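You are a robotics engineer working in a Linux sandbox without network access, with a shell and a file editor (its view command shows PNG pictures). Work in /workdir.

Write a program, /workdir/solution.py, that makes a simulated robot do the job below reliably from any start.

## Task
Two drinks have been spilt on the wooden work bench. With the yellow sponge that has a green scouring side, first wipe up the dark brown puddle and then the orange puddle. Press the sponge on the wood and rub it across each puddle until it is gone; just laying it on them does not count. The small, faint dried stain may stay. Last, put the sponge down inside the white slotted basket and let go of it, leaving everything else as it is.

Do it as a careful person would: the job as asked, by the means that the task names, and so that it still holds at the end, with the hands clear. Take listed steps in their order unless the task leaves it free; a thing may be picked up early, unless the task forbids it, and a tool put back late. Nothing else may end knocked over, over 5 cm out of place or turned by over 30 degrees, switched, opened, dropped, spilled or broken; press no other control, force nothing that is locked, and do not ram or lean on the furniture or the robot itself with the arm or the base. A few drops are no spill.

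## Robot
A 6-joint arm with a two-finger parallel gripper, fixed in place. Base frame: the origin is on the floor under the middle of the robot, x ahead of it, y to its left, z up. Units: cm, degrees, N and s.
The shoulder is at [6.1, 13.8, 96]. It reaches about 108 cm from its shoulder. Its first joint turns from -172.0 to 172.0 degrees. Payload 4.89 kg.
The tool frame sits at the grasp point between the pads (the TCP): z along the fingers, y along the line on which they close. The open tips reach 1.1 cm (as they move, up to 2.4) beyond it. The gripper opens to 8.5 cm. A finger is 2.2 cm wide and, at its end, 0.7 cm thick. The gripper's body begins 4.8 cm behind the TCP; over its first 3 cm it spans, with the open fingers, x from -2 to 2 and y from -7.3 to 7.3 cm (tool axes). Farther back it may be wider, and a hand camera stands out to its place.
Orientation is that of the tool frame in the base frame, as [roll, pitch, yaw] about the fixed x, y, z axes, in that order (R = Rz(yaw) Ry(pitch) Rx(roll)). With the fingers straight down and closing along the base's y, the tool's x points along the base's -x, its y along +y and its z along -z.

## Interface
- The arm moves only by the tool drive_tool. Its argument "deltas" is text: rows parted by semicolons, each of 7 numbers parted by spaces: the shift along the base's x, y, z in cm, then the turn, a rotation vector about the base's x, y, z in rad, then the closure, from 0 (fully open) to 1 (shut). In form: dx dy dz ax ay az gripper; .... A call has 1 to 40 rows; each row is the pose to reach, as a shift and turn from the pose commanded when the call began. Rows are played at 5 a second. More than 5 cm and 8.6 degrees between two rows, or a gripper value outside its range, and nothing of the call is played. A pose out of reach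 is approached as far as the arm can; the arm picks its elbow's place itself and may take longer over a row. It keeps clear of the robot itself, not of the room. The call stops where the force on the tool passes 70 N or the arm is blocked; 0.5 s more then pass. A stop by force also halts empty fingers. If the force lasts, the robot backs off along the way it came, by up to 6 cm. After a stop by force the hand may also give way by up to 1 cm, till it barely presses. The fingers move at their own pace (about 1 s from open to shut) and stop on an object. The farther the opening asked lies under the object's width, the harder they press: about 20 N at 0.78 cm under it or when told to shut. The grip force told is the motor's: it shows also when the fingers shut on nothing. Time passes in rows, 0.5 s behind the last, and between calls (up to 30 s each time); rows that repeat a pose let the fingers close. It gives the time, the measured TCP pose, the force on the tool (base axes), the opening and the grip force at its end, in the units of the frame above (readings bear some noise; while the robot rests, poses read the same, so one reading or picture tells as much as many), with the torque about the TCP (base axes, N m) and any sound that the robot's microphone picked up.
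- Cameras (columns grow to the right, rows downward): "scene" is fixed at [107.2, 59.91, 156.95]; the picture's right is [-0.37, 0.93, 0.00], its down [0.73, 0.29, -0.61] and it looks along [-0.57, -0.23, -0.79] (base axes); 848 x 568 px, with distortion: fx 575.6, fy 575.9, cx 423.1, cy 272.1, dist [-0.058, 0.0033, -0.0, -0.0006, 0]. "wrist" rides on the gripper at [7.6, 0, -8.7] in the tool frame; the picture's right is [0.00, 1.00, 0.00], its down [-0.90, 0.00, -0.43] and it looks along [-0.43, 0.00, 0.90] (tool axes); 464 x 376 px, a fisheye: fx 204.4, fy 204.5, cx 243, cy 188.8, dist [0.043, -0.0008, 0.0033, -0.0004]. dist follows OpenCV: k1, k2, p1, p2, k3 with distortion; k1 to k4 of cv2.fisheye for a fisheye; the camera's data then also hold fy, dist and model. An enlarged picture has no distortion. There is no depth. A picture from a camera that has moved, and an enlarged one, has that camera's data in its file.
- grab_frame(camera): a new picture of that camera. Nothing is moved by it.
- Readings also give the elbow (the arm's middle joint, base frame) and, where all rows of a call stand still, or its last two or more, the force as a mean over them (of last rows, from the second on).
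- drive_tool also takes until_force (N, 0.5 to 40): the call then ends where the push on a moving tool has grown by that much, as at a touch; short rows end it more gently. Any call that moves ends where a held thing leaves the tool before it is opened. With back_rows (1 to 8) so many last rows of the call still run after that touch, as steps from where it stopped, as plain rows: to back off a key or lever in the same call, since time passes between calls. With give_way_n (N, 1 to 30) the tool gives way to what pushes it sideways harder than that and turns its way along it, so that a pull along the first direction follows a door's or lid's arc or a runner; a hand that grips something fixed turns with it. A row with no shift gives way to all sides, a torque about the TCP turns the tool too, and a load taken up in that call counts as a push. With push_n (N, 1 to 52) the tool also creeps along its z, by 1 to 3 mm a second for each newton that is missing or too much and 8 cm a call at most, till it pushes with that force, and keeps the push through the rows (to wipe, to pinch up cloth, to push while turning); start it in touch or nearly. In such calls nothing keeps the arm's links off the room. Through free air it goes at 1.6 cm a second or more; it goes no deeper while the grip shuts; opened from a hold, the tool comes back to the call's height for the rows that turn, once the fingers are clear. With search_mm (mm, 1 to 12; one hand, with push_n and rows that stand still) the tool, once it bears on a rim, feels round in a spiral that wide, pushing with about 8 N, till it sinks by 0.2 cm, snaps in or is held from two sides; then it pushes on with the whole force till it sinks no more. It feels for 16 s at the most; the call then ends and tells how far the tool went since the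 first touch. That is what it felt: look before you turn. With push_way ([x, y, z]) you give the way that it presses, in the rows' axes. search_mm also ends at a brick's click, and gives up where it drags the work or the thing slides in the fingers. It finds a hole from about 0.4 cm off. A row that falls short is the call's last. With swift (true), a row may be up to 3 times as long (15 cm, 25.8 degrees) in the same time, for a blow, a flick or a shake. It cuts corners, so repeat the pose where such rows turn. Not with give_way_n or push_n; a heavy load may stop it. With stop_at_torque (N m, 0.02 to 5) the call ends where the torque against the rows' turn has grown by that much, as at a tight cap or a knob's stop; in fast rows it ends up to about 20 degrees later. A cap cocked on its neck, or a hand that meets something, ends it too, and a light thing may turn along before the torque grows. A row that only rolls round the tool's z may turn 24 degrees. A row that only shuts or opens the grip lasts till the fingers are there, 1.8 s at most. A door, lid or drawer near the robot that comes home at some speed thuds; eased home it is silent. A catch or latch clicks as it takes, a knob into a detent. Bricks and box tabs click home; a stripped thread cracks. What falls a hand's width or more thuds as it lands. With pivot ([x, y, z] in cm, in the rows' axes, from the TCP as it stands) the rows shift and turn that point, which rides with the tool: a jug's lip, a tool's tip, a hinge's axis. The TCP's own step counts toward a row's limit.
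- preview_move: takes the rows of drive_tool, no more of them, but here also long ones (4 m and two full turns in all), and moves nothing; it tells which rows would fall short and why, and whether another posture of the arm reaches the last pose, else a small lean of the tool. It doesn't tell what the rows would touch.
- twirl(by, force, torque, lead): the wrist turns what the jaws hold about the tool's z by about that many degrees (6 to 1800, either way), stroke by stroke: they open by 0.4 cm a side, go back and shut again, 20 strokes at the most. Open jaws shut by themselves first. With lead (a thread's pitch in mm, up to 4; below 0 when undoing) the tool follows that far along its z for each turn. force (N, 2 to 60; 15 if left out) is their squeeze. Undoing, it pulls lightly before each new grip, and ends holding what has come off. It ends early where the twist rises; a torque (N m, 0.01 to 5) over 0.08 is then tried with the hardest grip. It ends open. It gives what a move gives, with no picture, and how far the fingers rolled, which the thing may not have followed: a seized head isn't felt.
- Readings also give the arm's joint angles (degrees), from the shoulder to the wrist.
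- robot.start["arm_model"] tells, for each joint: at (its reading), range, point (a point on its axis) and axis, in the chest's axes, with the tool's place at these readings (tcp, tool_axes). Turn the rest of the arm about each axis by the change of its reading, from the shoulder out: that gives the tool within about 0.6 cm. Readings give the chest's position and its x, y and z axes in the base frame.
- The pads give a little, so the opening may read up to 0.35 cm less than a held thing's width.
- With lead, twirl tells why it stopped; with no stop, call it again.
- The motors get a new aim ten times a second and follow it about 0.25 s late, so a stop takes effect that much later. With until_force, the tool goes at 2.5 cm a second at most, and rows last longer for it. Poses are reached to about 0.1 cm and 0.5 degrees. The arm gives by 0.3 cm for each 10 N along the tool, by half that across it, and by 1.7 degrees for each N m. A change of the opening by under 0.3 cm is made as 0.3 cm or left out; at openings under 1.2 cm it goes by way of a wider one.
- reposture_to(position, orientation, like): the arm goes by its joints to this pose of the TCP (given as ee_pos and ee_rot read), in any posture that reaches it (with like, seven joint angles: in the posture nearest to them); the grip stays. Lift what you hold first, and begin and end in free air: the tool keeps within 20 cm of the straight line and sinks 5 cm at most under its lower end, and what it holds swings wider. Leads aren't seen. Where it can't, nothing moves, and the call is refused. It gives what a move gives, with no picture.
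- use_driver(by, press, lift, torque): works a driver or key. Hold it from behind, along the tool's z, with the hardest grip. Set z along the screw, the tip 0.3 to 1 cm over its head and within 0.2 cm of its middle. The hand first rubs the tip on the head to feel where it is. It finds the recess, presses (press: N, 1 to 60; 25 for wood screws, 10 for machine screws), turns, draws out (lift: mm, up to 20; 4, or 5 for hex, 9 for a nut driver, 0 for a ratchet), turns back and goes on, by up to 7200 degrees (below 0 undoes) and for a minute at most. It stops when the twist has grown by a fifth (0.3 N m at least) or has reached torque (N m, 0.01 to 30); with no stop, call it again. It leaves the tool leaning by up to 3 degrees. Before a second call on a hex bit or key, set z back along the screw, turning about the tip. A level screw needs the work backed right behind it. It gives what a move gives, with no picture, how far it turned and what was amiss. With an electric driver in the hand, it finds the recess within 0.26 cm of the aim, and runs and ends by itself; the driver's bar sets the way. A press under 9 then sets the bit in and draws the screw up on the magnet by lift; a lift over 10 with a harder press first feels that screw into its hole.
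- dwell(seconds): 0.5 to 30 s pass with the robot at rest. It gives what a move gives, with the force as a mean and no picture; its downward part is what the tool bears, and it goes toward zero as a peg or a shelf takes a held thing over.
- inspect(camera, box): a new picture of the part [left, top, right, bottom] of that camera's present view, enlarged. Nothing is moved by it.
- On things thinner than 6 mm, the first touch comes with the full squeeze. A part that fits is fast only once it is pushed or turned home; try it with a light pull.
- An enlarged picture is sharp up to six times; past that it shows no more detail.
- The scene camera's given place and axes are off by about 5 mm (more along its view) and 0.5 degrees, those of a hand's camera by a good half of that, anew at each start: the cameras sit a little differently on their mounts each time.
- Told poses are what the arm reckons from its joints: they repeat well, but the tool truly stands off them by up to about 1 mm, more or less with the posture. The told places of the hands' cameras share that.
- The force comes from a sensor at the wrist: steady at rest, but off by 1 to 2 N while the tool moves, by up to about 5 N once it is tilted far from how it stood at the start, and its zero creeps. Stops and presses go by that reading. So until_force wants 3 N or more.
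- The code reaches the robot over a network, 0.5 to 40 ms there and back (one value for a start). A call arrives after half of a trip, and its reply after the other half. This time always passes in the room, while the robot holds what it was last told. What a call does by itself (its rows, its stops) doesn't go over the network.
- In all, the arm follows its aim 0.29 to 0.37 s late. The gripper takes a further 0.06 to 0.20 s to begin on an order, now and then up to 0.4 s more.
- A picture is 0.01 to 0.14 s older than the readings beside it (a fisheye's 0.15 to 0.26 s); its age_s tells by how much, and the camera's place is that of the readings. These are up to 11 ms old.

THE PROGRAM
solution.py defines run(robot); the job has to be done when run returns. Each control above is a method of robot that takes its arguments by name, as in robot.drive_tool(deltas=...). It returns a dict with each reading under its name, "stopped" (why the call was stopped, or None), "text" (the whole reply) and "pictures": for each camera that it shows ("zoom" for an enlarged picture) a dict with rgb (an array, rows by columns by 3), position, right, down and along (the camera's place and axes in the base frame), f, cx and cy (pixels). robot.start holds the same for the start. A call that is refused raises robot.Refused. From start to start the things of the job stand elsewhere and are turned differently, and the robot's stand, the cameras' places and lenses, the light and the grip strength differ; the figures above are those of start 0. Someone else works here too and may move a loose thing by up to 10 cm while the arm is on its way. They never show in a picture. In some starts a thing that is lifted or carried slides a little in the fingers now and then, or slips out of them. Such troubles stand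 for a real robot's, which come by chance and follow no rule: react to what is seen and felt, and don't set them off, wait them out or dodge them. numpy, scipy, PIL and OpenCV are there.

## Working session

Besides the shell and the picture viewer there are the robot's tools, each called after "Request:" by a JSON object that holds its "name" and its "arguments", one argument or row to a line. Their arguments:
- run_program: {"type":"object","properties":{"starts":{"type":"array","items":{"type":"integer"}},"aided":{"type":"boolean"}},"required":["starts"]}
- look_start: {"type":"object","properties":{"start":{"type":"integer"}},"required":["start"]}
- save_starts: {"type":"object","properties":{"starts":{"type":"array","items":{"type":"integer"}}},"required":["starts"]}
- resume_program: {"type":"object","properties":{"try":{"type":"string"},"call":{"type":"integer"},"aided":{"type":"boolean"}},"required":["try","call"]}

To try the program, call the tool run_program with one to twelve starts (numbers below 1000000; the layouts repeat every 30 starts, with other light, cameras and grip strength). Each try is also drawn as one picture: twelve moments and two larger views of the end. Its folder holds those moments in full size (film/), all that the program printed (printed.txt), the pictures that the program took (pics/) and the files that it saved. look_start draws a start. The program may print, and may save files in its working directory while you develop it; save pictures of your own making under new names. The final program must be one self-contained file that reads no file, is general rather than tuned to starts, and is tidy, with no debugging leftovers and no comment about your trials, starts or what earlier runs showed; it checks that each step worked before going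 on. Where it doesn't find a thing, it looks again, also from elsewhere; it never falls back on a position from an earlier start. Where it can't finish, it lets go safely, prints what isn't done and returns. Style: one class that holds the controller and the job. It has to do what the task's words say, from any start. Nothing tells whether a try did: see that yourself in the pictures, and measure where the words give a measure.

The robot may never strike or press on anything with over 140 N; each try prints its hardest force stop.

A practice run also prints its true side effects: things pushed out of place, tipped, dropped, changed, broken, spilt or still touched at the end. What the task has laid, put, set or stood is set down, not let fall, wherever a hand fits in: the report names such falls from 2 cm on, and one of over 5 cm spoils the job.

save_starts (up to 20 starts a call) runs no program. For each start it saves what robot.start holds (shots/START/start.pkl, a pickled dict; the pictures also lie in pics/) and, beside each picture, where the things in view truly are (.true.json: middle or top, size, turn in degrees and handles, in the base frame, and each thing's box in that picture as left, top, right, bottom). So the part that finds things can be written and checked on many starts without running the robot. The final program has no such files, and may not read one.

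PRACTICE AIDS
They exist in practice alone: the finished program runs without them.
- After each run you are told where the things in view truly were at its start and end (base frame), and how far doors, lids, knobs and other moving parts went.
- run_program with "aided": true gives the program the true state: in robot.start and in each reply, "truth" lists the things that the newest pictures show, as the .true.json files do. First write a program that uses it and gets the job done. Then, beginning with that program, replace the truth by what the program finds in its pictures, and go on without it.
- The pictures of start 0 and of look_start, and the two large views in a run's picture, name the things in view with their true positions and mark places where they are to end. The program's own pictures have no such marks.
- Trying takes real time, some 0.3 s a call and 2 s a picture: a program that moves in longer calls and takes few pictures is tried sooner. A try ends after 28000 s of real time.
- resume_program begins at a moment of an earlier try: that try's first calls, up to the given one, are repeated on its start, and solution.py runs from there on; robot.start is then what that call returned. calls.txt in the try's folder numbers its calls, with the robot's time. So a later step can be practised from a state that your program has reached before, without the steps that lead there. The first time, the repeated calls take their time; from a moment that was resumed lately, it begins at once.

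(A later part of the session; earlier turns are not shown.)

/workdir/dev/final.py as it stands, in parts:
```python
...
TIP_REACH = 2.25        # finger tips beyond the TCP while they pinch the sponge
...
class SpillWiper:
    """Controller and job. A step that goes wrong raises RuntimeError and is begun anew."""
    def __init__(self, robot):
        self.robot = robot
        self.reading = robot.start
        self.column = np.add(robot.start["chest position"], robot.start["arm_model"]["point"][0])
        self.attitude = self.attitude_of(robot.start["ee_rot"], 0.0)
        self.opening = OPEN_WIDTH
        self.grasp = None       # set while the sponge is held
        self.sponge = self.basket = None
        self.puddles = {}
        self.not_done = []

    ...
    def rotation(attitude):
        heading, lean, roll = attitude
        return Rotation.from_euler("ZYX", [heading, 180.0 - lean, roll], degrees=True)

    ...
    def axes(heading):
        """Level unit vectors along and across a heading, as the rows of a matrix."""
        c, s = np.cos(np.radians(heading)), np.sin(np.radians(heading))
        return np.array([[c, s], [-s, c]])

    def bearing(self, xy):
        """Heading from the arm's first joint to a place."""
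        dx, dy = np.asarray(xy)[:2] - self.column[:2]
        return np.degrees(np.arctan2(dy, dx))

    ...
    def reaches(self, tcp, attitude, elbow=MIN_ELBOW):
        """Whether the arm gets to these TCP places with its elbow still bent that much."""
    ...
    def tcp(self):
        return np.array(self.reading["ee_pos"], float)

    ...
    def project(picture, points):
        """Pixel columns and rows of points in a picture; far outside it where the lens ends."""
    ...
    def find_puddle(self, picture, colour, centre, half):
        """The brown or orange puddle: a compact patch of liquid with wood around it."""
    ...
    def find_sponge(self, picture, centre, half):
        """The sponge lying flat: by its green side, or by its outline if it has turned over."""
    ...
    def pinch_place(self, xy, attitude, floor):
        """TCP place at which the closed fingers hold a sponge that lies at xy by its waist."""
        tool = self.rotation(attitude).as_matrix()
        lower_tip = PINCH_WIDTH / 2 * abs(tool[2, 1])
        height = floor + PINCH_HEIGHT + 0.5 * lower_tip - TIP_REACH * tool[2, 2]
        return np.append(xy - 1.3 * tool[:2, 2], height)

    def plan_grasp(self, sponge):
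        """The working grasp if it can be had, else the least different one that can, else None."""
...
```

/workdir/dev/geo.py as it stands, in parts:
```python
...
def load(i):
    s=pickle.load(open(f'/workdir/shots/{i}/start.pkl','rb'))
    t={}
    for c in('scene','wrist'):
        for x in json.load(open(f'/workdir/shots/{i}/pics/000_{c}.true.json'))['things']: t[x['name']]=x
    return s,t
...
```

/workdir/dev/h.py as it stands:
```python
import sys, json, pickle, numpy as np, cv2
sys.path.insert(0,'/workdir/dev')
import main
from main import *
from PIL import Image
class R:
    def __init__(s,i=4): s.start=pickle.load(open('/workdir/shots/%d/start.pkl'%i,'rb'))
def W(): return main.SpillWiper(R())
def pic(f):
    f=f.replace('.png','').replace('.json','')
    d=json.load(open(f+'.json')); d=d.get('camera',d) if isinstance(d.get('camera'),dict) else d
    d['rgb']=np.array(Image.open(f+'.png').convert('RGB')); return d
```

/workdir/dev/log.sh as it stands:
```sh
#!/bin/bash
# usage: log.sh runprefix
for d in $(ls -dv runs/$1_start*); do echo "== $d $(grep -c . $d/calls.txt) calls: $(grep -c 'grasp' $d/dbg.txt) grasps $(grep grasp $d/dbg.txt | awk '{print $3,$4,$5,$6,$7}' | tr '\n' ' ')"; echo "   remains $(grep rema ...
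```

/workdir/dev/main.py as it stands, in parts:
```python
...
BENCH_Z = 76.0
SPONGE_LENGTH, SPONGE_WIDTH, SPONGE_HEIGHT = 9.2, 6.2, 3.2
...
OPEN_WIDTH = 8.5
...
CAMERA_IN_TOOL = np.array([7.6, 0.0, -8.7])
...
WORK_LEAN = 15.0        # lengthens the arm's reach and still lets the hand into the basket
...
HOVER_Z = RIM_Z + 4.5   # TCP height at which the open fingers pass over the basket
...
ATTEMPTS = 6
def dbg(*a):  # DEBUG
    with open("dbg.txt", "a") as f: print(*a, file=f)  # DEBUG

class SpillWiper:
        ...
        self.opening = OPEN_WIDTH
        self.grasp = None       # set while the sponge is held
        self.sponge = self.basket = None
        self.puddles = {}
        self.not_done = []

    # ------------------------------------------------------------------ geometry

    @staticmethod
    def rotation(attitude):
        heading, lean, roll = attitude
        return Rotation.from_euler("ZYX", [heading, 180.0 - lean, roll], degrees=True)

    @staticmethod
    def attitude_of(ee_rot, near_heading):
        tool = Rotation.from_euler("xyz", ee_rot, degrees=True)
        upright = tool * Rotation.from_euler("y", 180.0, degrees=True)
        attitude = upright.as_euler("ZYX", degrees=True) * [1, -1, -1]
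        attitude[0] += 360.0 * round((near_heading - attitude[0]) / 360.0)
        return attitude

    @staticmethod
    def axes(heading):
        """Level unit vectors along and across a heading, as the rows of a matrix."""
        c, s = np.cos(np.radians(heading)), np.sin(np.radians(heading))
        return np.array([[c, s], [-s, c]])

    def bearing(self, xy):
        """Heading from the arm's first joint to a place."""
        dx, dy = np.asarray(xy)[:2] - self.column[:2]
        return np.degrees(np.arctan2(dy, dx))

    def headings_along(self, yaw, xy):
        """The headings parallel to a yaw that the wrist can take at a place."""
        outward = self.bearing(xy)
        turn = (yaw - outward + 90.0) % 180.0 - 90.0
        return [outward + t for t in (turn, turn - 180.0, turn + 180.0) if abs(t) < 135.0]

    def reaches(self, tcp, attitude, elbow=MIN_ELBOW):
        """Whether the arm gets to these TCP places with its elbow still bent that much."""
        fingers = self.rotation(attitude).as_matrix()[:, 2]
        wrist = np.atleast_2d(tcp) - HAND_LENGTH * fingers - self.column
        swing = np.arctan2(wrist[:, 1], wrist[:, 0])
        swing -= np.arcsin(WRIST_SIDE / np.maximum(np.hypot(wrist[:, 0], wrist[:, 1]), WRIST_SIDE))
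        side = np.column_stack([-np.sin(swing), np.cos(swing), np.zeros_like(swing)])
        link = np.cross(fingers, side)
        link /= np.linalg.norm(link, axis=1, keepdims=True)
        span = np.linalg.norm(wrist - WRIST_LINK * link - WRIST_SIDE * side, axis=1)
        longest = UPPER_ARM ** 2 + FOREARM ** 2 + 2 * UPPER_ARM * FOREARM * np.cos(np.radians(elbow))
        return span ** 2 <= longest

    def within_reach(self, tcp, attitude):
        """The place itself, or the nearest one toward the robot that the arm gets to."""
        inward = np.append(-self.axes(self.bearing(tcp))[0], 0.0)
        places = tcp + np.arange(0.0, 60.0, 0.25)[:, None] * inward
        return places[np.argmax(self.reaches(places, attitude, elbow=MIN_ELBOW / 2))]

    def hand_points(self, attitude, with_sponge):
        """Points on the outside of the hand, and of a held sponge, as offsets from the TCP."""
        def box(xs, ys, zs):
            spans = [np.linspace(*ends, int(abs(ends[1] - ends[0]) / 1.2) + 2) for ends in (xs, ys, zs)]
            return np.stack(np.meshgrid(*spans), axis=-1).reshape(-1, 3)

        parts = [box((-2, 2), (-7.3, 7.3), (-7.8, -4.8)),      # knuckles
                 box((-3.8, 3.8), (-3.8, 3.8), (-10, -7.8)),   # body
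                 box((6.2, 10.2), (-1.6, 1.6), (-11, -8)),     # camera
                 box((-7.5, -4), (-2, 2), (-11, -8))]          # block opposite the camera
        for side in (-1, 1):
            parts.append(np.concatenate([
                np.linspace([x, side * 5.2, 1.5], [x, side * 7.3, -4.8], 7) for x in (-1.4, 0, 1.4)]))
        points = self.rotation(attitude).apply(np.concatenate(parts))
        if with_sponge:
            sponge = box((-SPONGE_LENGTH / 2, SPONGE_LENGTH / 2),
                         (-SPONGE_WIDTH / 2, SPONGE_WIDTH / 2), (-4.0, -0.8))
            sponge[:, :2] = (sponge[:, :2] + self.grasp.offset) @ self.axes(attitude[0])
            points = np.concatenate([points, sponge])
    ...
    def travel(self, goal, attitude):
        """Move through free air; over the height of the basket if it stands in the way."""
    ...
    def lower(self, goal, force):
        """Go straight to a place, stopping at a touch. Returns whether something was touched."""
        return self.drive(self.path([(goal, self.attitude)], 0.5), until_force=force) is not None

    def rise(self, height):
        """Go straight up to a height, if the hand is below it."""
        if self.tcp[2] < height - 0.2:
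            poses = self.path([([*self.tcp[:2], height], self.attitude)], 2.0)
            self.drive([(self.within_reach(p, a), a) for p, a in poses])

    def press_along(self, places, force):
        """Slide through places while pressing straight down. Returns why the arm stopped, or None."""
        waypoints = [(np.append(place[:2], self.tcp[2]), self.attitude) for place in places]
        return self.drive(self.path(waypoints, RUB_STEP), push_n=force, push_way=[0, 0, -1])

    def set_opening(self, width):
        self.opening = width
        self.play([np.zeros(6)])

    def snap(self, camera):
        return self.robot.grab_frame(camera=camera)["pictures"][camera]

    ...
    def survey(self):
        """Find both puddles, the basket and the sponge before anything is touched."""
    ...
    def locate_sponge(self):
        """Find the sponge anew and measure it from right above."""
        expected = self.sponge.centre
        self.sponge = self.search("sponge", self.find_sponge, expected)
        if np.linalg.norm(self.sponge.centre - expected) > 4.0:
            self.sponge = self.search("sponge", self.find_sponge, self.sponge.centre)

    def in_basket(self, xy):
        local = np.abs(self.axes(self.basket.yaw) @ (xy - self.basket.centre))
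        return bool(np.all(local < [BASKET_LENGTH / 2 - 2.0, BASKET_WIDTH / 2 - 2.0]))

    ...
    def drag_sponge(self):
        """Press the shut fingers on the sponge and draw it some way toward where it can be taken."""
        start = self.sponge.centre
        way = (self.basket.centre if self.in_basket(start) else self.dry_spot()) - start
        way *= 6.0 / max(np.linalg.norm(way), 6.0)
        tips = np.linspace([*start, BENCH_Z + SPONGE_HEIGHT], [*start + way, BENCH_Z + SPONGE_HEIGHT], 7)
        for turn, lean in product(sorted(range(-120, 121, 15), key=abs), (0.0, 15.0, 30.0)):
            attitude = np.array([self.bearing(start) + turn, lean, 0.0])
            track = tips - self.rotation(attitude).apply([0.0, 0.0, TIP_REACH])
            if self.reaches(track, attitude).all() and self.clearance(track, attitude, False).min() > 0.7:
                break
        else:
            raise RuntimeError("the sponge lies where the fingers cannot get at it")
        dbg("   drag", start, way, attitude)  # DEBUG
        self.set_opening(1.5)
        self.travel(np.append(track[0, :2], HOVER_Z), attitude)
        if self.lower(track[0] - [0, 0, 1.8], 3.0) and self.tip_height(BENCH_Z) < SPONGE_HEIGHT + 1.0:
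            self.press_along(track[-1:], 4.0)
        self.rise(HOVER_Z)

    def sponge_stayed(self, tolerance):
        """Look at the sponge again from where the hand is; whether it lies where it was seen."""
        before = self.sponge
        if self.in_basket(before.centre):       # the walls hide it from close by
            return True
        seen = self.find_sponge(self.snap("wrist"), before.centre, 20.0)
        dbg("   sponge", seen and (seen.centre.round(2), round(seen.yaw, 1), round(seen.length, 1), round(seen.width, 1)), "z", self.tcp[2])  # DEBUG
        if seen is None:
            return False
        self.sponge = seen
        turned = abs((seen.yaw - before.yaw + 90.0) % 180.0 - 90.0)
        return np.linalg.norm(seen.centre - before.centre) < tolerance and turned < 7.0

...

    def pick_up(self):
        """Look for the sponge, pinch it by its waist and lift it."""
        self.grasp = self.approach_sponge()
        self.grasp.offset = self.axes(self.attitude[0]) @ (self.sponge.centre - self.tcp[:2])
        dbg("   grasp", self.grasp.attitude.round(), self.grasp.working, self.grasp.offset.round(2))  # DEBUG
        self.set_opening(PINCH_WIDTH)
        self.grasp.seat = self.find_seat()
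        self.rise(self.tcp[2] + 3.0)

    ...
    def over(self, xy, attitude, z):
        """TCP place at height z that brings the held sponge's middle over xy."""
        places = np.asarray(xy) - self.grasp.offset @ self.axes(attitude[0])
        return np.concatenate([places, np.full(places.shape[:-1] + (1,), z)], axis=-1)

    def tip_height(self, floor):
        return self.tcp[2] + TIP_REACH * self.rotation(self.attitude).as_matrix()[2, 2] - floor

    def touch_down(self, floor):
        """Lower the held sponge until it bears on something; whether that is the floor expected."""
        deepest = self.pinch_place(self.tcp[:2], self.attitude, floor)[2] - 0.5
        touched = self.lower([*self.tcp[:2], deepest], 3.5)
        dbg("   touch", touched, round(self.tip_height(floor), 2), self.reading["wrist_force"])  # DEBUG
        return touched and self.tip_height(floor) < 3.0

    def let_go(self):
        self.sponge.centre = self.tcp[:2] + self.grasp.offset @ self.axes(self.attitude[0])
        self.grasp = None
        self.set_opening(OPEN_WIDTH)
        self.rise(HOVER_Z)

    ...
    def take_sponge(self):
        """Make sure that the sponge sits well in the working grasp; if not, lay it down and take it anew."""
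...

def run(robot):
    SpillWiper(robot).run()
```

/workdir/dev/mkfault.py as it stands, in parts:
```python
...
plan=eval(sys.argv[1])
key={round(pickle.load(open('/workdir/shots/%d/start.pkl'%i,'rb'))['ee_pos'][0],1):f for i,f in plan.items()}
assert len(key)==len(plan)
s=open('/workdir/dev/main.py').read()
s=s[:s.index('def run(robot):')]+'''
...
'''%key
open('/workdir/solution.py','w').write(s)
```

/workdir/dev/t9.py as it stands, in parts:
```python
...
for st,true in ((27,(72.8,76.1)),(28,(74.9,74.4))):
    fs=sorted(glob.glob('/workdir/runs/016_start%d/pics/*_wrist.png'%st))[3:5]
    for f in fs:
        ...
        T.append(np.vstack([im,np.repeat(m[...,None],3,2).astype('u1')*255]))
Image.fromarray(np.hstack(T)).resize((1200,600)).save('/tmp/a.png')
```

```bash
cd /workdir/dev; cat > t10.py <<'E'
from h import *
import glob
rows=[]
for i in range(30):
    w=main.SpillWiper(R(i))
    th={}
    for f in glob.glob('/workdir/shots/%d/pics/*.true.json'%i):
        for t in json.load(open(f))['things']: th[t['name']]=t
    p=w.robot.start['pictures']['scene']
    sp=w.find_sponge(p,w.column[:2],110.)
    br=w.find_puddle(p,'brown',w.column[:2],110.); og=w.find_puddle(p,'orange',w.column[:2],110.)
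    b=th.get('slotted basket'); wb=th.get('white basket')
    if b: bc,by=np.array(b['centre'][:2]),b['yaw']
    elif wb: bc,by=np.array(wb['top'][:2]),wb['yaw']-3
    else: print(i,'no basket'); continue
    w.basket=SimpleNamespace(centre=bc,yaw=by)
    if sp is None: print(i,'no sponge'); continue
    if 'sponge' in th: sp.centre=np.array(th['sponge']['centre'][:2])
    g=w.plan_grasp(sp); ax=w.axes(by)
    loc=ax@(sp.centre-bc); col=ax@(w.column[:2]-bc)
    rows.append([*loc,(sp.yaw-by)%180,*col,by])
    print(i,'sponge',loc.round(1),'yaw %.0f'%((sp.yaw-by)%180),'r %.0f'%np.linalg.norm(sp.centre-w.column[:2]),'col',col.round(1),by,'brown',br and (ax@(br.centre-bc)).round(0),'orange',og and (ax@(og.centre-bc)).round(0),'grasp',g and (g.attitude-[w.bearing(sp.centre),0,0]).round())
rows=np.array(rows); print(rows.min(0).round(1),rows.max(0).round(1)); np.save('rows.npy',rows)
E
python3 t10.py
```

```text
0 sponge [21.  13.7] yaw 33 r 91 col [ 18.9 -77.1] -49.0 brown [24.  0.] orange [52. -0.] grasp [-56.   0.   0.]
1 no basket
2 sponge [33.  -8.2] yaw 3 r 73 col [ 22.5 -80.1] -39.0 brown [24. -0.] orange [51. -0.] grasp [-78.  15.   0.]
3 sponge [35.9  4.1] yaw 23 r 86 col [ 21.7 -80.7] -50.0 brown [23.  0.] orange [51.  0.] grasp [-57.  15.   0.]
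4 sponge [23.1 12.3] yaw 90 r 87 col [ 22.6 -74.9] -45.0 brown [24.  1.] orange [52.  0.] grasp [ 0. 15.  0.]
5 sponge [18.8 16.1] yaw 132 r 98 col [ 20.5 -81.8] -42.0 brown [22.  0.] orange [49.  1.] grasp [41. 22.  0.]
6 sponge [40.1  5.3] yaw 5 r 82 col [ 22.  -74.4] -46.0 brown [22.  1.] orange [51.  0.] grasp [-72.  15.   0.]
7 sponge [38.8 -7.7] yaw 103 r 73 col [ 23.8 -78.6] -44.0 brown [24.  0.] orange [52. -1.] grasp [25. 15.  0.]
8 sponge [35.9 -7.4] yaw 162 r 73 col [ 17.1 -78.2] -50.0 brown [24.  0.] orange [53. -0.] grasp [-93.  15.   0.]
9 sponge [25.6 13.9] yaw 170 r 93 col [ 20.9 -79. ] -41.0 brown [22. -0.] orange [51. -0.] grasp [83. 15.  4.]
10 sponge [39.4  5.5] yaw 155 r 91 col [ 14.2 -81.6] -47.0 brown [22.  1.] orange [51.  1.] grasp [82. 15.  0.]
11 sponge [19.3 14.3] yaw 125 r 96 col [ 18.4 -81.2] -43.0 brown [22.  1.] orange [51.  1.] grasp [35. 15.  0.]
12 sponge [34.1 -3.5] yaw 72 r 77 col [ 13.8 -77.7] -45.0 brown [23. -0.] orange [51. -0.] grasp [-3. 15.  0.]
13 sponge [24.3 14.6] yaw 146 r 92 col [ 15.4 -77.3] -51.0 brown [23. -1.] orange [51. -1.] grasp [62. 15.  0.]
14 no basket
15 sponge [37.6  2.5] yaw 61 r 77 col [ 23.6 -73.5] -50.0 brown [27.  1.] orange [55.  1.] grasp [-18.  15.   0.]
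16 sponge [23.6 12.3] yaw 81 r 89 col [ 19.  -76.5] -44.0 brown [23.  1.] orange [51. -0.] grasp [-6. 15.  0.]
17 sponge [34.6 -1.1] yaw 74 r 75 col [ 24.1 -75.7] -41.0 brown [23.  0.] orange [51. -1.] grasp [-8. 15.  0.]
18 sponge [23.6 11. ] yaw 10 r 89 col [ 15.7 -78.1] -50.0 brown [23.  1.] orange [51.  0.] grasp [-75.  15.   0.]
19 sponge [26.9 13.6] yaw 123 r 97 col [ 14.2 -82.4] -47.0 brown [23.  1.] orange [51.  0.] grasp [41. 22.  0.]
20 sponge [36.9  7.5] yaw 105 r 85 col [ 16.6 -74.7] -43.0 brown [23.  0.] orange [50.  0.] grasp [29. 15.  0.]
21 sponge [20.8 22.2] yaw 104 r 98 col [ 20.  -75.4] -45.0 brown [22. -0.] orange [50. -0.] grasp [14. 15.  0.]
22 sponge [21.2 17.4] yaw 39 r 94 col [ 23.8 -76.1] -39.0 brown [23.  1.] orange [51.  0.] grasp [-53.  15.   0.]
23 sponge [23.7 23.4] yaw 130 r 98 col [ 15.3 -74.6] -43.0 brown [24. -1.] orange [52. -1.] grasp [45. 30.  0.]
24 sponge [37.1 -7.7] yaw 179 r 68 col [ 23.3 -73.9] -42.0 brown [24.  2.] orange [52.  1.] grasp [-79.  15.   0.]
25 sponge [36.6 -3.3] yaw 74 r 73 col [ 17.1 -73.5] -45.0 brown [24. -0.] orange [51. -1.] grasp [-0. 15.  0.]
26 sponge [22.6 22.5] yaw 102 r 97 col [ 16.8 -74.3] -51.0 brown [23.  0.] orange [51. -0.] grasp [16. 15.  0.]
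27 sponge [24.3 20.1] yaw 147 r 101 col [ 23.8 -81.2] -41.0 brown [23. -0.] orange [50. -1.] grasp [57. 38.  8.]
28 sponge [24.9 18.5] yaw 145 r 101 col [ 19.9 -82.7] -40.0 brown [22.  2.] orange [51.  2.] grasp [58. 38.  8.]
29 sponge [35.5  0.1] yaw 157 r 79 col [ 24.2 -77.8] -38.0 brown [23.  0.] orange [51. -0.] grasp [75. 15.  0.]
[ 18.8  -8.2   3.5  13.8 -82.7 -51. ] [ 40.1  23.4 179.3  24.2 -73.5 -38. ]
```

```bash
cd /workdir/dev; cat > t11.py <<'E'
from h import *
from collections import Counter
w=W(); print(w.column)
rng=np.random.default_rng(0); C=Counter(); bad=[]
for k in range(400):
    by=rng.uniform(-51,-38); ax=w.axes(by)
    col=np.array([rng.uniform(13.5,24.5),rng.uniform(-83,-73)])
    bc=w.column[:2]-col@ax
    w.basket=SimpleNamespace(centre=bc,yaw=by)
    loc=np.array([rng.uniform(18,28),rng.uniform(11,24.5)])
    sp=SimpleNamespace(centre=bc+loc@ax,yaw=rng.uniform(0,180))
    g=w.plan_grasp(sp)
    if g is None:
        C['None']+=1
        r=np.linalg.norm(sp.centre-w.column[:2])
        ok=[]
        for lean in (0,15,30,38,45):
            att=np.array([w.bearing(sp.centre),lean,0.])
            t=np.append(sp.centre,79.2)-w.rotation(att).apply([0,0,TIP_REACH])
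            if w.reaches(t,att).all(): ok.append(lean)
        bad.append((round(r,1),round((sp.yaw-w.bearing(sp.centre)+90)%180-90),ok[:1],loc.round()))
    else:
        sh=np.linalg.norm(g.tcp[:2]-w.pinch_place(sp.centre,g.attitude,76)[:2])>.5
        C[(g.attitude[1],abs(g.attitude[2]),bool(sh))]+=1
for k,v in C.most_common(): print(k,v)
for b in sorted(bad,key=lambda b:b[0]): print(b)
E
python3 t11.py
```

```text
[6.000e+00 1.000e-02 9.599e+01]
(np.float64(15.0), np.float64(0.0), False) 182
(np.float64(22.0), np.float64(0.0), False) 60
None 32
(np.float64(30.0), np.float64(0.0), False) 32
(np.float64(38.0), np.float64(0.0), False) 11
(np.float64(15.0), np.float64(12.0), False) 11
(np.float64(15.0), np.float64(4.0), False) 9
(np.float64(38.0), np.float64(4.0), False) 9
(np.float64(30.0), np.float64(4.0), False) 6
(np.float64(15.0), np.float64(8.0), False) 6
(np.float64(38.0), np.float64(12.0), True) 6
(np.float64(30.0), np.float64(8.0), False) 6
(np.float64(38.0), np.float64(8.0), False) 6
(np.float64(30.0), np.float64(12.0), False) 4
(np.float64(22.0), np.float64(12.0), False) 3
(np.float64(0.0), np.float64(0.0), False) 3
(np.float64(38.0), np.float64(12.0), False) 3
(np.float64(22.0), np.float64(4.0), False) 2
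(np.float64(38.0), np.float64(4.0), True) 2
(np.float64(38.0), np.float64(8.0), True) 2
(np.float64(-20.0), np.float64(8.0), False) 2
(np.float64(38.0), np.float64(0.0), True) 1
(np.float64(0.0), np.float64(4.0), False) 1
(np.float64(22.0), np.float64(8.0), False) 1
(np.float64(97.1), 87, [15], array([20., 14.]))
(np.float64(97.2), -89, [15], array([25., 15.]))
(np.float64(98.6), -80, [30], array([22., 24.]))
(np.float64(99.4), -78, [30], array([25., 24.]))
(np.float64(99.6), 82, [30], array([22., 24.]))
(np.float64(99.7), -90, [30], array([22., 23.]))
(np.float64(100.0), 87, [30], array([28., 23.]))
(np.float64(100.1), -87, [30], array([23., 19.]))
(np.float64(100.2), 78, [30], array([20., 24.]))
(np.float64(100.5), -81, [30], array([19., 20.]))
(np.float64(100.8), 76, [30], array([20., 20.]))
(np.float64(100.9), -69, [30], array([20., 18.]))
(np.float64(101.2), 73, [30], array([23., 22.]))
(np.float64(101.4), -79, [30], array([25., 19.]))
(np.float64(101.9), 82, [30], array([23., 23.]))
(np.float64(102.3), -72, [30], array([27., 20.]))
(np.float64(102.6), 77, [30], array([22., 24.]))
(np.float64(102.6), -75, [30], array([18., 23.]))
(np.float64(102.7), -83, [30], array([25., 21.]))
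(np.float64(102.8), 74, [30], array([19., 20.]))
(np.float64(103.2), 71, [30], array([22., 23.]))
(np.float64(103.3), 73, [30], array([21., 24.]))
(np.float64(103.3), -82, [30], array([24., 22.]))
(np.float64(103.3), 67, [30], array([20., 24.]))
(np.float64(103.4), 65, [30], array([25., 20.]))
(np.float64(103.9), 87, [30], array([25., 24.]))
(np.float64(104.1), -80, [38], array([24., 24.]))
(np.float64(104.6), -62, [38], array([18., 22.]))
(np.float64(104.7), 79, [38], array([19., 22.]))
(np.float64(105.7), 78, [38], array([19., 24.]))
(np.float64(107.1), -57, [45], array([27., 24.]))
(np.float64(107.6), -19, [45], array([25., 24.]))
```

```bash
cd /workdir; python3 - <<'E'
p='dev/main.py'
s=open(p).read()
def rep(a,b):
    global s
    assert s.count(a)==1,a
    s=s.replace(a,b)
a=s.index('    def sponge_stayed('); b=s.index('    def pick_up(')
s=s[:a]+'''    @staticmethod
    def same_pose(one, other, tolerance):
        turned = abs((one.yaw - other.yaw + 90.0) % 180.0 - 90.0)
        return np.linalg.norm(one.centre - other.centre) < tolerance and turned < 7.0

    def sponge_stayed(self, tolerance):
        """Look at the sponge again from where the hand is; whether it lies where it was seen.

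        The basket's walls hide it from close by, and so does its own sheen at a grazing angle.
        """
        camera = self.tcp + self.rotation(self.attitude).apply(CAMERA_IN_TOOL)
        sight = camera - [*self.sponge.centre, BENCH_Z + SPONGE_HEIGHT]
        if self.in_basket(self.sponge.centre) or sight[2] < 0.7 * np.linalg.norm(sight[:2]):
            return True
        seen = self.find_sponge(self.snap("wrist"), self.sponge.centre, 20.0)
        dbg("   sponge", seen and (seen.centre.round(2), round(seen.yaw, 1), round(seen.length, 1), round(seen.width, 1)), "z", self.tcp[2])  # DEBUG
        if seen is None or not self.same_pose(seen, self.sponge, tolerance):
            return False
        self.sponge = seen
        return True

    def straddle(self, grasp, watchful):
        """Lower the open fingers around the sponge's waist. Returns the grasp, or None if it fails."""
        self.travel(np.append(grasp.tcp[:2], HOVER_Z), grasp.attitude)
        if watchful:
            if not self.sponge_stayed(2.0):
                return None
            grasp = self.plan_grasp(self.sponge) or grasp
            self.travel(np.append(grasp.tcp[:2], HOVER_Z), grasp.attitude)
        if self.lower(grasp.tcp + [0, 0, 3.6], 6.0) or (watchful and not self.sponge_stayed(0.8)):
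            return None
        if self.lower(grasp.tcp, 6.0):
            grasp.working = False
        return grasp if self.tcp[2] < grasp.tcp[2] + 0.9 else None

    def approach_sponge(self):
        """Get the open fingers around the sponge. Returns the grasp.

        If an approach fails though the sponge has not moved, the next one goes by the look from
        above alone; if that fails too, the sponge is drawn to an easier place.
        """
        before, failures = None, 0
        for _ in range(ATTEMPTS):
            if self.opening < OPEN_WIDTH:
                self.set_opening(OPEN_WIDTH)
            self.locate_sponge()
            failures = failures + 1 if before and self.same_pose(self.sponge, before, 0.8) else 0
            before = self.sponge
            grasp = self.plan_grasp(self.sponge)
            dbg("   option", failures, self.sponge.centre.round(1), round(self.sponge.yaw), grasp and grasp.attitude.round())  # DEBUG
            if grasp is None or failures > 1:
                self.drag_sponge()
                continue
            grasp = self.straddle(grasp, watchful=not failures)
            if grasp:
                return grasp
            self.rise(HOVER_Z)
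        raise RuntimeError("the fingers could not be set around the sponge")

'''+s[b:]
rep("product(sorted(range(-120, 121, 15), key=abs), (0.0, 15.0, 30.0))","product(sorted(range(-120, 121, 15), key=abs), (0.0, 15.0, 30.0, 38.0, 45.0))")
rep("self.tip_height(BENCH_Z) < SPONGE_HEIGHT + 1.0","self.tip_height(BENCH_Z) < SPONGE_HEIGHT + 2.0")
open(p,'w').write(s)
E
cat > dev/mkfar.py <<'E'
# practice harness: first put the sponge at a far pose (x, y in the basket's frame, yaw from the bearing), then do the job
import pickle,sys
plan=eval(sys.argv[1])
key={round(pickle.load(open('/workdir/shots/%d/start.pkl'%i,'rb'))['ee_pos'][0],2):f for i,f in plan.items()}
assert len(key)==len(plan)
s=open('/workdir/dev/main.py').read()
s=s[:s.index('def run(robot):')]+'''
KEY=%r
def run(robot):
    x,y,turn=KEY[min(KEY,key=lambda k:abs(k-robot.start["ee_pos"][0]))]
    w=SpillWiper(robot); home=w.tcp; w.survey(); w.take_sponge()
    by=(w.basket.yaw+135)%%180-135
    target=w.basket.centre+np.array([x,y])@w.axes(by)
    out=w.axes(w.bearing(target))[0]
    att=np.array([w.bearing(target)+turn,WORK_LEAN,0.])
    spot=target.copy()
    while not w.reaches(w.over(spot,att,BENCH_Z+8),att).all(): spot-=out*.5
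    w.travel(w.over(spot,att,BENCH_Z+8),att); w.touch_down(BENCH_Z); w.let_go()
    tips=np.linspace([*spot,79.2],[*target,79.2],7)
    for lean in (15.,30.,38.,45.):
        att=np.array([w.bearing(target),lean,0.]); track=tips-w.rotation(att).apply([0,0,TIP_REACH])
        if w.reaches(track,att).all(): break
    w.set_opening(1.5); w.travel(np.append(track[0,:2],HOVER_Z),att)
    w.lower(track[0]-[0,0,1.8],3.0); w.press_along(track[-1:],4.0); w.rise(HOVER_Z); w.set_opening(OPEN_WIDTH)
    w.travel(home,np.zeros(3))
    dbg("PLACED",target.round(1),"r %%.1f"%%np.linalg.norm(target-w.column[:2]),"pushed %%.1f"%%np.linalg.norm(target-spot))
    v=SpillWiper(robot); v.reading=w.reading; v.attitude=w.attitude; v.run()
'''%key
open('/workdir/solution.py','w').write(s)
E
cp dev/main.py solution.py
```

```text
(no output)
```

Request:
{"name": "run_program", "arguments": {
  "starts": [27,28]
}}

```text
start 27: the program ran to its end; ended at 143 s after 79 calls; force stops 0; side effects: none; picture: runs/018_start27/film.png
truly, at the start (base frame, cm): sponge middle [72.8, 76.1, 77.6]; white basket top [41.3, 76.9, 76.3], turned -38.0 degrees; slotted basket middle [41.3, 76.9, 80.5], turned -41.0 degrees
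truly, at the end (base frame, cm): sponge middle [41.3, 76.7, 78.0]; white basket top [41.3, 76.9, 76.3], turned -38.0 degrees; slotted basket middle [41.3, 76.9, 80.5], turned -41.0 degrees; handkerchief middle [56.2, 99.1, 77.9], its own corners [[38.6, 97.9, 77.9], [57.5, 81.7, 78.0], [73.5, 100.6, 77.9], [55.2, 116.5, 78.1]], 100% lying open; table ironing board middle [48.6, 105.7, 76.9], turned -41.0 degrees; iron heat dial middle [43.4, 120.3, 90.9], turned to 0.0 degrees (shut 0.0, open 270.0); iron middle [43.1, 120.5, 92.1], turned -50.0 degrees
truly, parts that move: right bench drawer slides from 0 (shut) to 320 (open) mm: 0 at the start, 0 to 0 on the way, 0 at the end; left bench drawer slides from 0 (shut) to 320 (open) mm: 0 at the start, 0 to 0 on the way, 0 at the end; disc player play key slides from 0 (shut) to 2 (open) mm: -0 at the start, -0 to -0 on the way, -0 at the end; disc player skip key slides from 0 (shut) to 2 (open) mm: -0 at the start, -0 to -0 on the way, -0 at the end; disc player open catch slides from 0 (shut) to 6 (open) mm: -0 at the start, -0 to -0 on the way, -0 at the end; disc player lid turns from 0 (shut) to 100 (open) degrees: 0.1 at the start, 0.1 to 0.1 on the way, 0.1 at the end; iron heat dial turns from 0 (shut) to 270 (open) degrees: 0 at the start, 0 to 0 on the way, 0 at the end
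Both puddles are wiped up and the sponge lies in the basket.

start 28: the program ran to its end; ended at 143 s after 79 calls; force stops 0; side effects: none; picture: runs/018_start28/film.png
truly, at the start (base frame, cm): sponge middle [74.9, 74.4, 77.6]; white basket top [43.9, 76.2, 76.3], turned -37.0 degrees; slotted basket middle [43.9, 76.2, 80.5], turned -40.0 degrees
truly, at the end (base frame, cm): sponge middle [44.2, 75.9, 78.0]; white basket top [43.9, 76.2, 76.3], turned -37.0 degrees; slotted basket middle [43.9, 76.2, 80.5], turned -40.0 degrees; handkerchief middle [58.4, 98.6, 77.9], its own corners [[40.8, 97.1, 77.9], [60.0, 81.3, 78.0], [75.6, 100.6, 77.9], [57.1, 116.0, 78.1]], 100% lying open; table ironing board middle [50.7, 105.1, 76.9], turned -40.0 degrees; left bench drawer middle [44.9, 84.4, 64.5], slid to 0.0 (shut 0.0, open 32.0); iron heat dial middle [45.1, 119.6, 90.9], turned to 0.0 degrees (shut 0.0, open 270.0); iron middle [44.9, 119.8, 92.1], turned -49.0 degrees
truly, parts that move: left bench drawer slides from 0 (shut) to 320 (open) mm: 0 at the start, 0 to 0 on the way, 0 at the end; right bench drawer slides from 0 (shut) to 320 (open) mm: 0 at the start, 0 to 0 on the way, 0 at the end; disc player play key slides from 0 (shut) to 2 (open) mm: -0 at the start, -0 to -0 on the way, -0 at the end; disc player skip key slides from 0 (shut) to 2 (open) mm: -0 at the start, -0 to -0 on the way, -0 at the end; disc player open catch slides from 0 (shut) to 6 (open) mm: -0 at the start, -0 to -0 on the way, -0 at the end; disc player lid turns from 0 (shut) to 100 (open) degrees: 0.1 at the start, 0.1 to 0.1 on the way, 0.1 at the end; iron heat dial turns from 0 (shut) to 270 (open) degrees: 0 at the start, 0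 to 0 on the way, 0 at the end
Both puddles are wiped up and the sponge lies in the basket.
```

```bash
cd /workdir; for s in 27 28; do sed -n 1,28p runs/018_start$s/dbg.txt | cut -c1-190; echo; done; bash dev/log.sh 018
```

```text
      drive 13 [] 3.3 [61.04, 65.27, 106.72] [-0.2, 0.0, -0.7] 8.52 0.1 None []
      drive 8 [] 5.8 [66.64, 68.87, 100.86] [-0.3, -0.8, -0.4] 8.52 0.0 None []
   option 0 [72.8 75.9] 106 [106.  38.   8.]
      drive 12 [] 8.9 [72.94, 75.07, 89.38] [1.5, -0.3, -1.6] 8.52 0.0 None []
   sponge (array([72.96, 75.95]), 105.6, 9.5, 6.2) z 89.38
      drive 3 [] 10.1 [73.01, 75.15, 89.57] [2.0, -0.2, -2.4] 8.52 0.1 None []
      drive 15 ['until_force'] 13.8 [73.02, 75.15, 82.47] [1.8, -0.8, -1.8] 8.52 0.0 None []
      drive 8 ['until_force'] 16.0 [72.99, 75.14, 78.82] [1.7, -0.7, -1.7] 8.52 0.1 None []
   grasp [106.  38.   8.] False [ 0.79 -0.19]
      drive 1 [] 19.0 [73.01, 75.1, 79.14] [2.3, -1.7, 2.1] 3.83 8.3 None []
   seat -3.75 -0.31 width 6.24
      drive 2 [] 20.0 [72.97, 75.17, 81.8] [2.5, 0.1, -2.4] 3.8 6.9 None []
      drive 12 [] 23.0 [53.03, 52.97, 104.93] [2.1, -0.7, -2.8] 3.8 7.4 None []
      drive 10 [] 25.7 [71.31, 57.18, 83.97] [1.8, -1.0, -2.3] 3.8 6.9 None []
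      drive 12 ['until_force'] 28.6 [71.3, 57.18, 79.61] [1.9, -1.1, -0.8] 3.8 7.4 stopped in row 12: the force on the tool changed by as much as was asked; the commanded pose now lies on th
   touch True 1.85 [1.9, -1.1, -0.8]
      drive 1 [] 30.0 [71.29, 57.17, 79.6] [1.9, -1.1, -2.0] 8.52 0.0 None []
      drive 5 [] 31.6 [71.3, 57.15, 89.43] [1.7, -1.2, -2.8] 8.52 0.0 None []
      drive 7 [] 33.7 [75.27, 60.43, 100.76] [-0.3, -0.1, -0.9] 8.52 0.0 None []
   option 0 [72.3 57.5] 41 [41. 15.  0.]
      drive 6 [] 35.5 [71.99, 57.28, 89.5] [0.9, -0.1, -0.4] 8.52 0.0 None []
   sponge (array([72.22, 57.47]), 40.6, 9.4, 6.3) z 89.5
      drive 3 [] 36.8 [71.99, 57.29, 89.49] [1.0, -0.2, -0.5] 8.52 0.0 None []
      drive 14 ['until_force'] 40.2 [71.98, 57.21, 82.85] [0.7, -0.6, -0.6] 8.52 0.1 None []
   sponge (array([72.19, 57.49]), 40.4, 9.5, 6.3) z 82.85
      drive 8 ['until_force'] 42.5 [71.98, 57.24, 79.13] [0.4, -0.6, -0.6] 8.52 0.0 None []
   grasp [41. 15.  0.] True [0.32 0.05]
      drive 1 [] 44.9 [72.01, 57.27, 79.47] [-1.2, -1.0, 4.4] 3.76 10.3 None []

      drive 15 [] 3.9 [65.45, 66.79, 106.76] [0.1, 0.0, -0.6] 8.5 0.1 None []
      drive 7 [] 6.2 [68.59, 67.36, 100.75] [-0.3, 0.1, -0.2] 8.5 0.0 None []
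   option 0 [74.7 73.9] 104 [104.  38.   8.]
      drive 12 [] 9.3 [74.75, 73.11, 89.5] [-0.6, -0.6, 0.1] 8.5 0.2 None []
   sponge (array([75.15, 73.89]), 104.0, 9.3, 6.1) z 89.5
      drive 3 [] 10.6 [75.16, 73.03, 89.48] [-0.6, -1.0, -0.2] 8.5 0.1 None []
      drive 15 ['until_force'] 14.3 [75.14, 73.1, 82.43] [-0.6, -0.8, 0.3] 8.5 0.1 None []
      drive 8 ['until_force'] 16.6 [75.21, 73.11, 78.93] [-0.9, -0.1, 0.2] 8.5 0.0 None []
   grasp [104.  38.   8.] False [ 0.78 -0.13]
      drive 1 [] 18.9 [75.24, 73.1, 79.24] [-1.3, -2.0, 4.2] 3.78 8.7 None []
   seat -4.44 -0.16 width 5.46
      drive 2 [] 20.0 [75.18, 73.08, 81.92] [-1.1, -0.3, 0.0] 3.74 6.8 None []
      drive 11 [] 22.9 [55.78, 52.65, 104.9] [-0.2, 1.9, -1.3] 3.74 6.5 None []
      drive 9 [] 25.4 [73.95, 55.5, 83.98] [-0.5, 1.5, -1.1] 3.74 7.1 None []
      drive 12 ['until_force'] 28.3 [73.96, 55.52, 79.65] [0.0, 1.1, 0.1] 3.78 7.8 stopped in row 12: the force on the tool changed by as much as was asked; the commanded pose now lies on th
   touch True 1.9 [0.0, 1.1, 0.1]
      drive 1 [] 30.0 [73.95, 55.51, 79.63] [-0.1, 1.2, -1.2] 8.5 0.2 None []
      drive 5 [] 31.7 [73.97, 55.5, 89.49] [-0.2, 1.3, -1.7] 8.5 0.1 None []
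      drive 7 [] 33.8 [77.19, 57.97, 100.72] [-0.1, 0.2, -0.3] 8.46 0.1 None []
   option 0 [75.  55.8] 38 [38. 15.  0.]
      drive 5 [] 35.5 [74.69, 55.57, 89.54] [0.0, 0.3, -0.6] 8.46 0.1 None []
   sponge (array([74.91, 55.72]), 37.9, 9.3, 6.2) z 89.54
      drive 3 [] 36.8 [74.68, 55.55, 89.42] [0.2, 0.7, -0.9] 8.5 0.1 None []
      drive 14 ['until_force'] 40.3 [74.6, 55.54, 82.83] [0.2, 0.4, -0.3] 8.46 0.1 None []
   sponge (array([74.83, 55.7 ]), 38.2, 9.3, 6.3) z 82.83
      drive 8 ['until_force'] 42.6 [74.62, 55.53, 79.12] [-0.1, 0.5, -0.5] 8.46 0.1 None []
   grasp [38. 15.  0.] True [0.27 0.01]
      drive 1 [] 45.0 [74.63, 55.54, 79.47] [-1.0, -0.5, 3.8] 3.78 8.9 None []

== runs/018_start27 79 calls: 2 grasps 38. 8.] False [ 0.79 15. 0.] True [0.32 0.05] 
   remains 110.3 0.0 93.8 0.0  | plans 4 0.000 3.5;5 0.000 4.0; | touch T1.85 T1.75 T1.83 T1.88 
   seat -3.75/-0.31 -4.47/-0.17 -4.97/-0.15 -4.91/-0.13 -4.97/-0.09 -4.92/-0.08 -4.94/-0.15 -4.97/-0.18  | zmin 79.1
== runs/018_start28 79 calls: 2 grasps 38. 8.] False [ 0.78 15. 0.] True [0.27 0.01] 
   remains 105.1 0.0 87.8 0.0  | plans 4 0.000 3.2;5 0.000 4.0; | touch T1.9 T1.6 T1.67 T1.84 
   seat -4.44/-0.16 -4.46/-0.22 -4.93/-0.20 -4.91/-0.24 -4.92/-0.17 -4.90/-0.13 -4.91/-0.18 -4.88/-0.24  | zmin 79.1
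```

View /workdir/runs/018_start27/film.png

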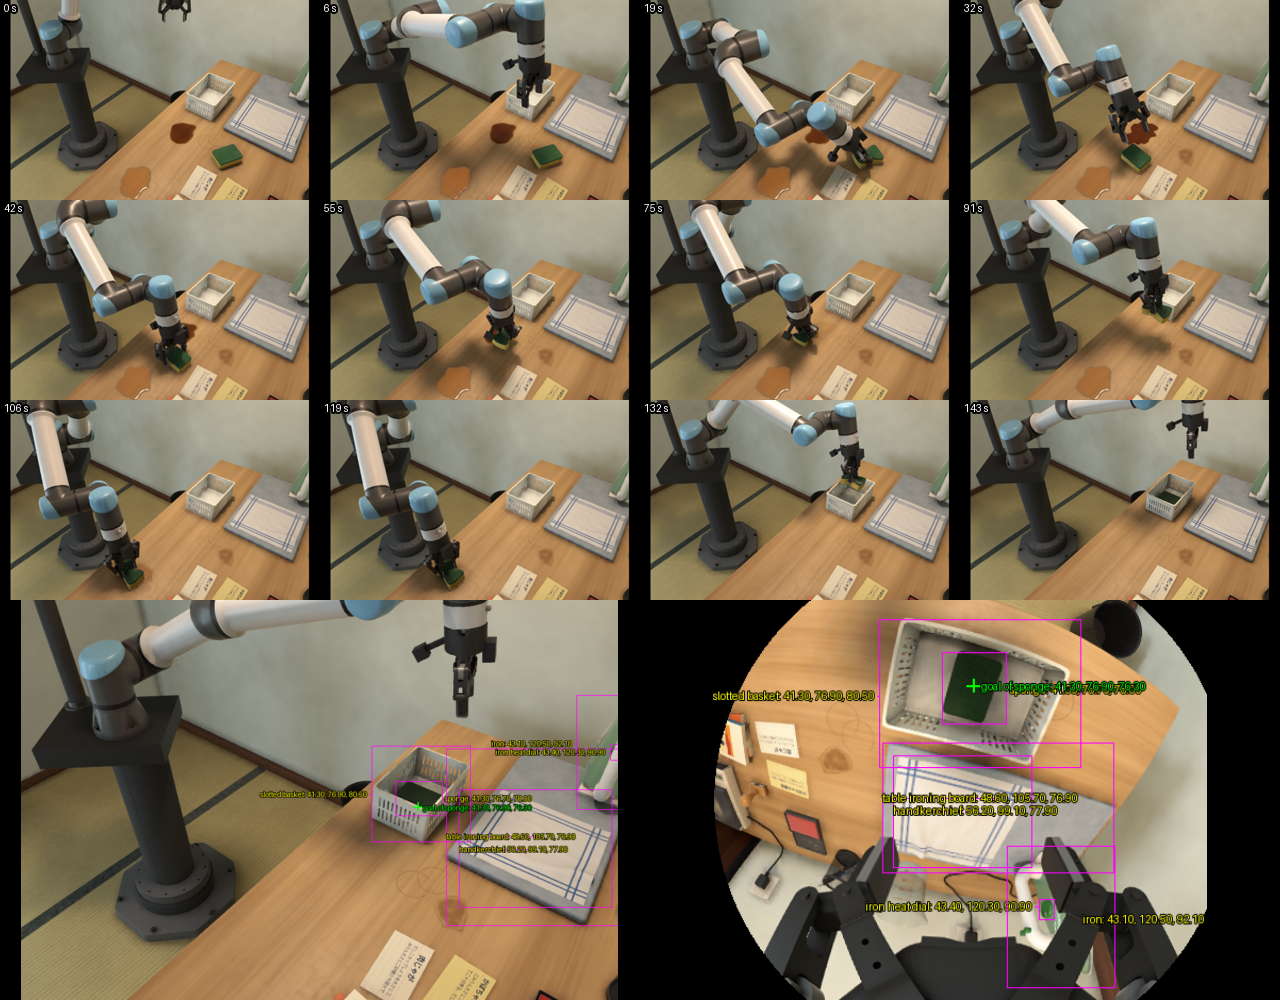

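```bash
cd /workdir/dev; cat > t12.py <<'E'
from h import *
import glob
w=W()
rows=[]
for d in sys.argv[1:]:
    fs=sorted(glob.glob(d+'/pics/*_wrist.png')); P=[pic(f) for f in fs]
    pud=w.find_puddle(P[1],'brown',np.array(P[1]['position'][:2]),48)
    tiles=[]
    for f,p in list(zip(fs,P))[1:]:
        if p['position'][2]<95: continue
        st=np.arange(250)*.16-20
        ax=w.axes(w.bearing(pud.centre))
        a,b=np.meshgrid(st,st); xy=pud.centre+b[...,None]*ax[0]+a[...,None]*ax[1]
        u,v=w.project(p,np.dstack([xy,np.full(a.shape,76.)]))
        t=cv2.remap(p['rgb'],u,v,cv2.INTER_CUBIC).copy(); cv2.putText(t,f[-13:-10],(3,16),0,.55,(0,0,255),2)
        tiles.append(t)
    rows.append(np.hstack(tiles[:5]))
Image.fromarray(np.vstack(rows)).save('/tmp/a.png')
E
python3 t12.py ../runs/018_start27 ../runs/018_start28 ../runs/012_start185 ../runs/012_start30
```

```text
(no output)
```

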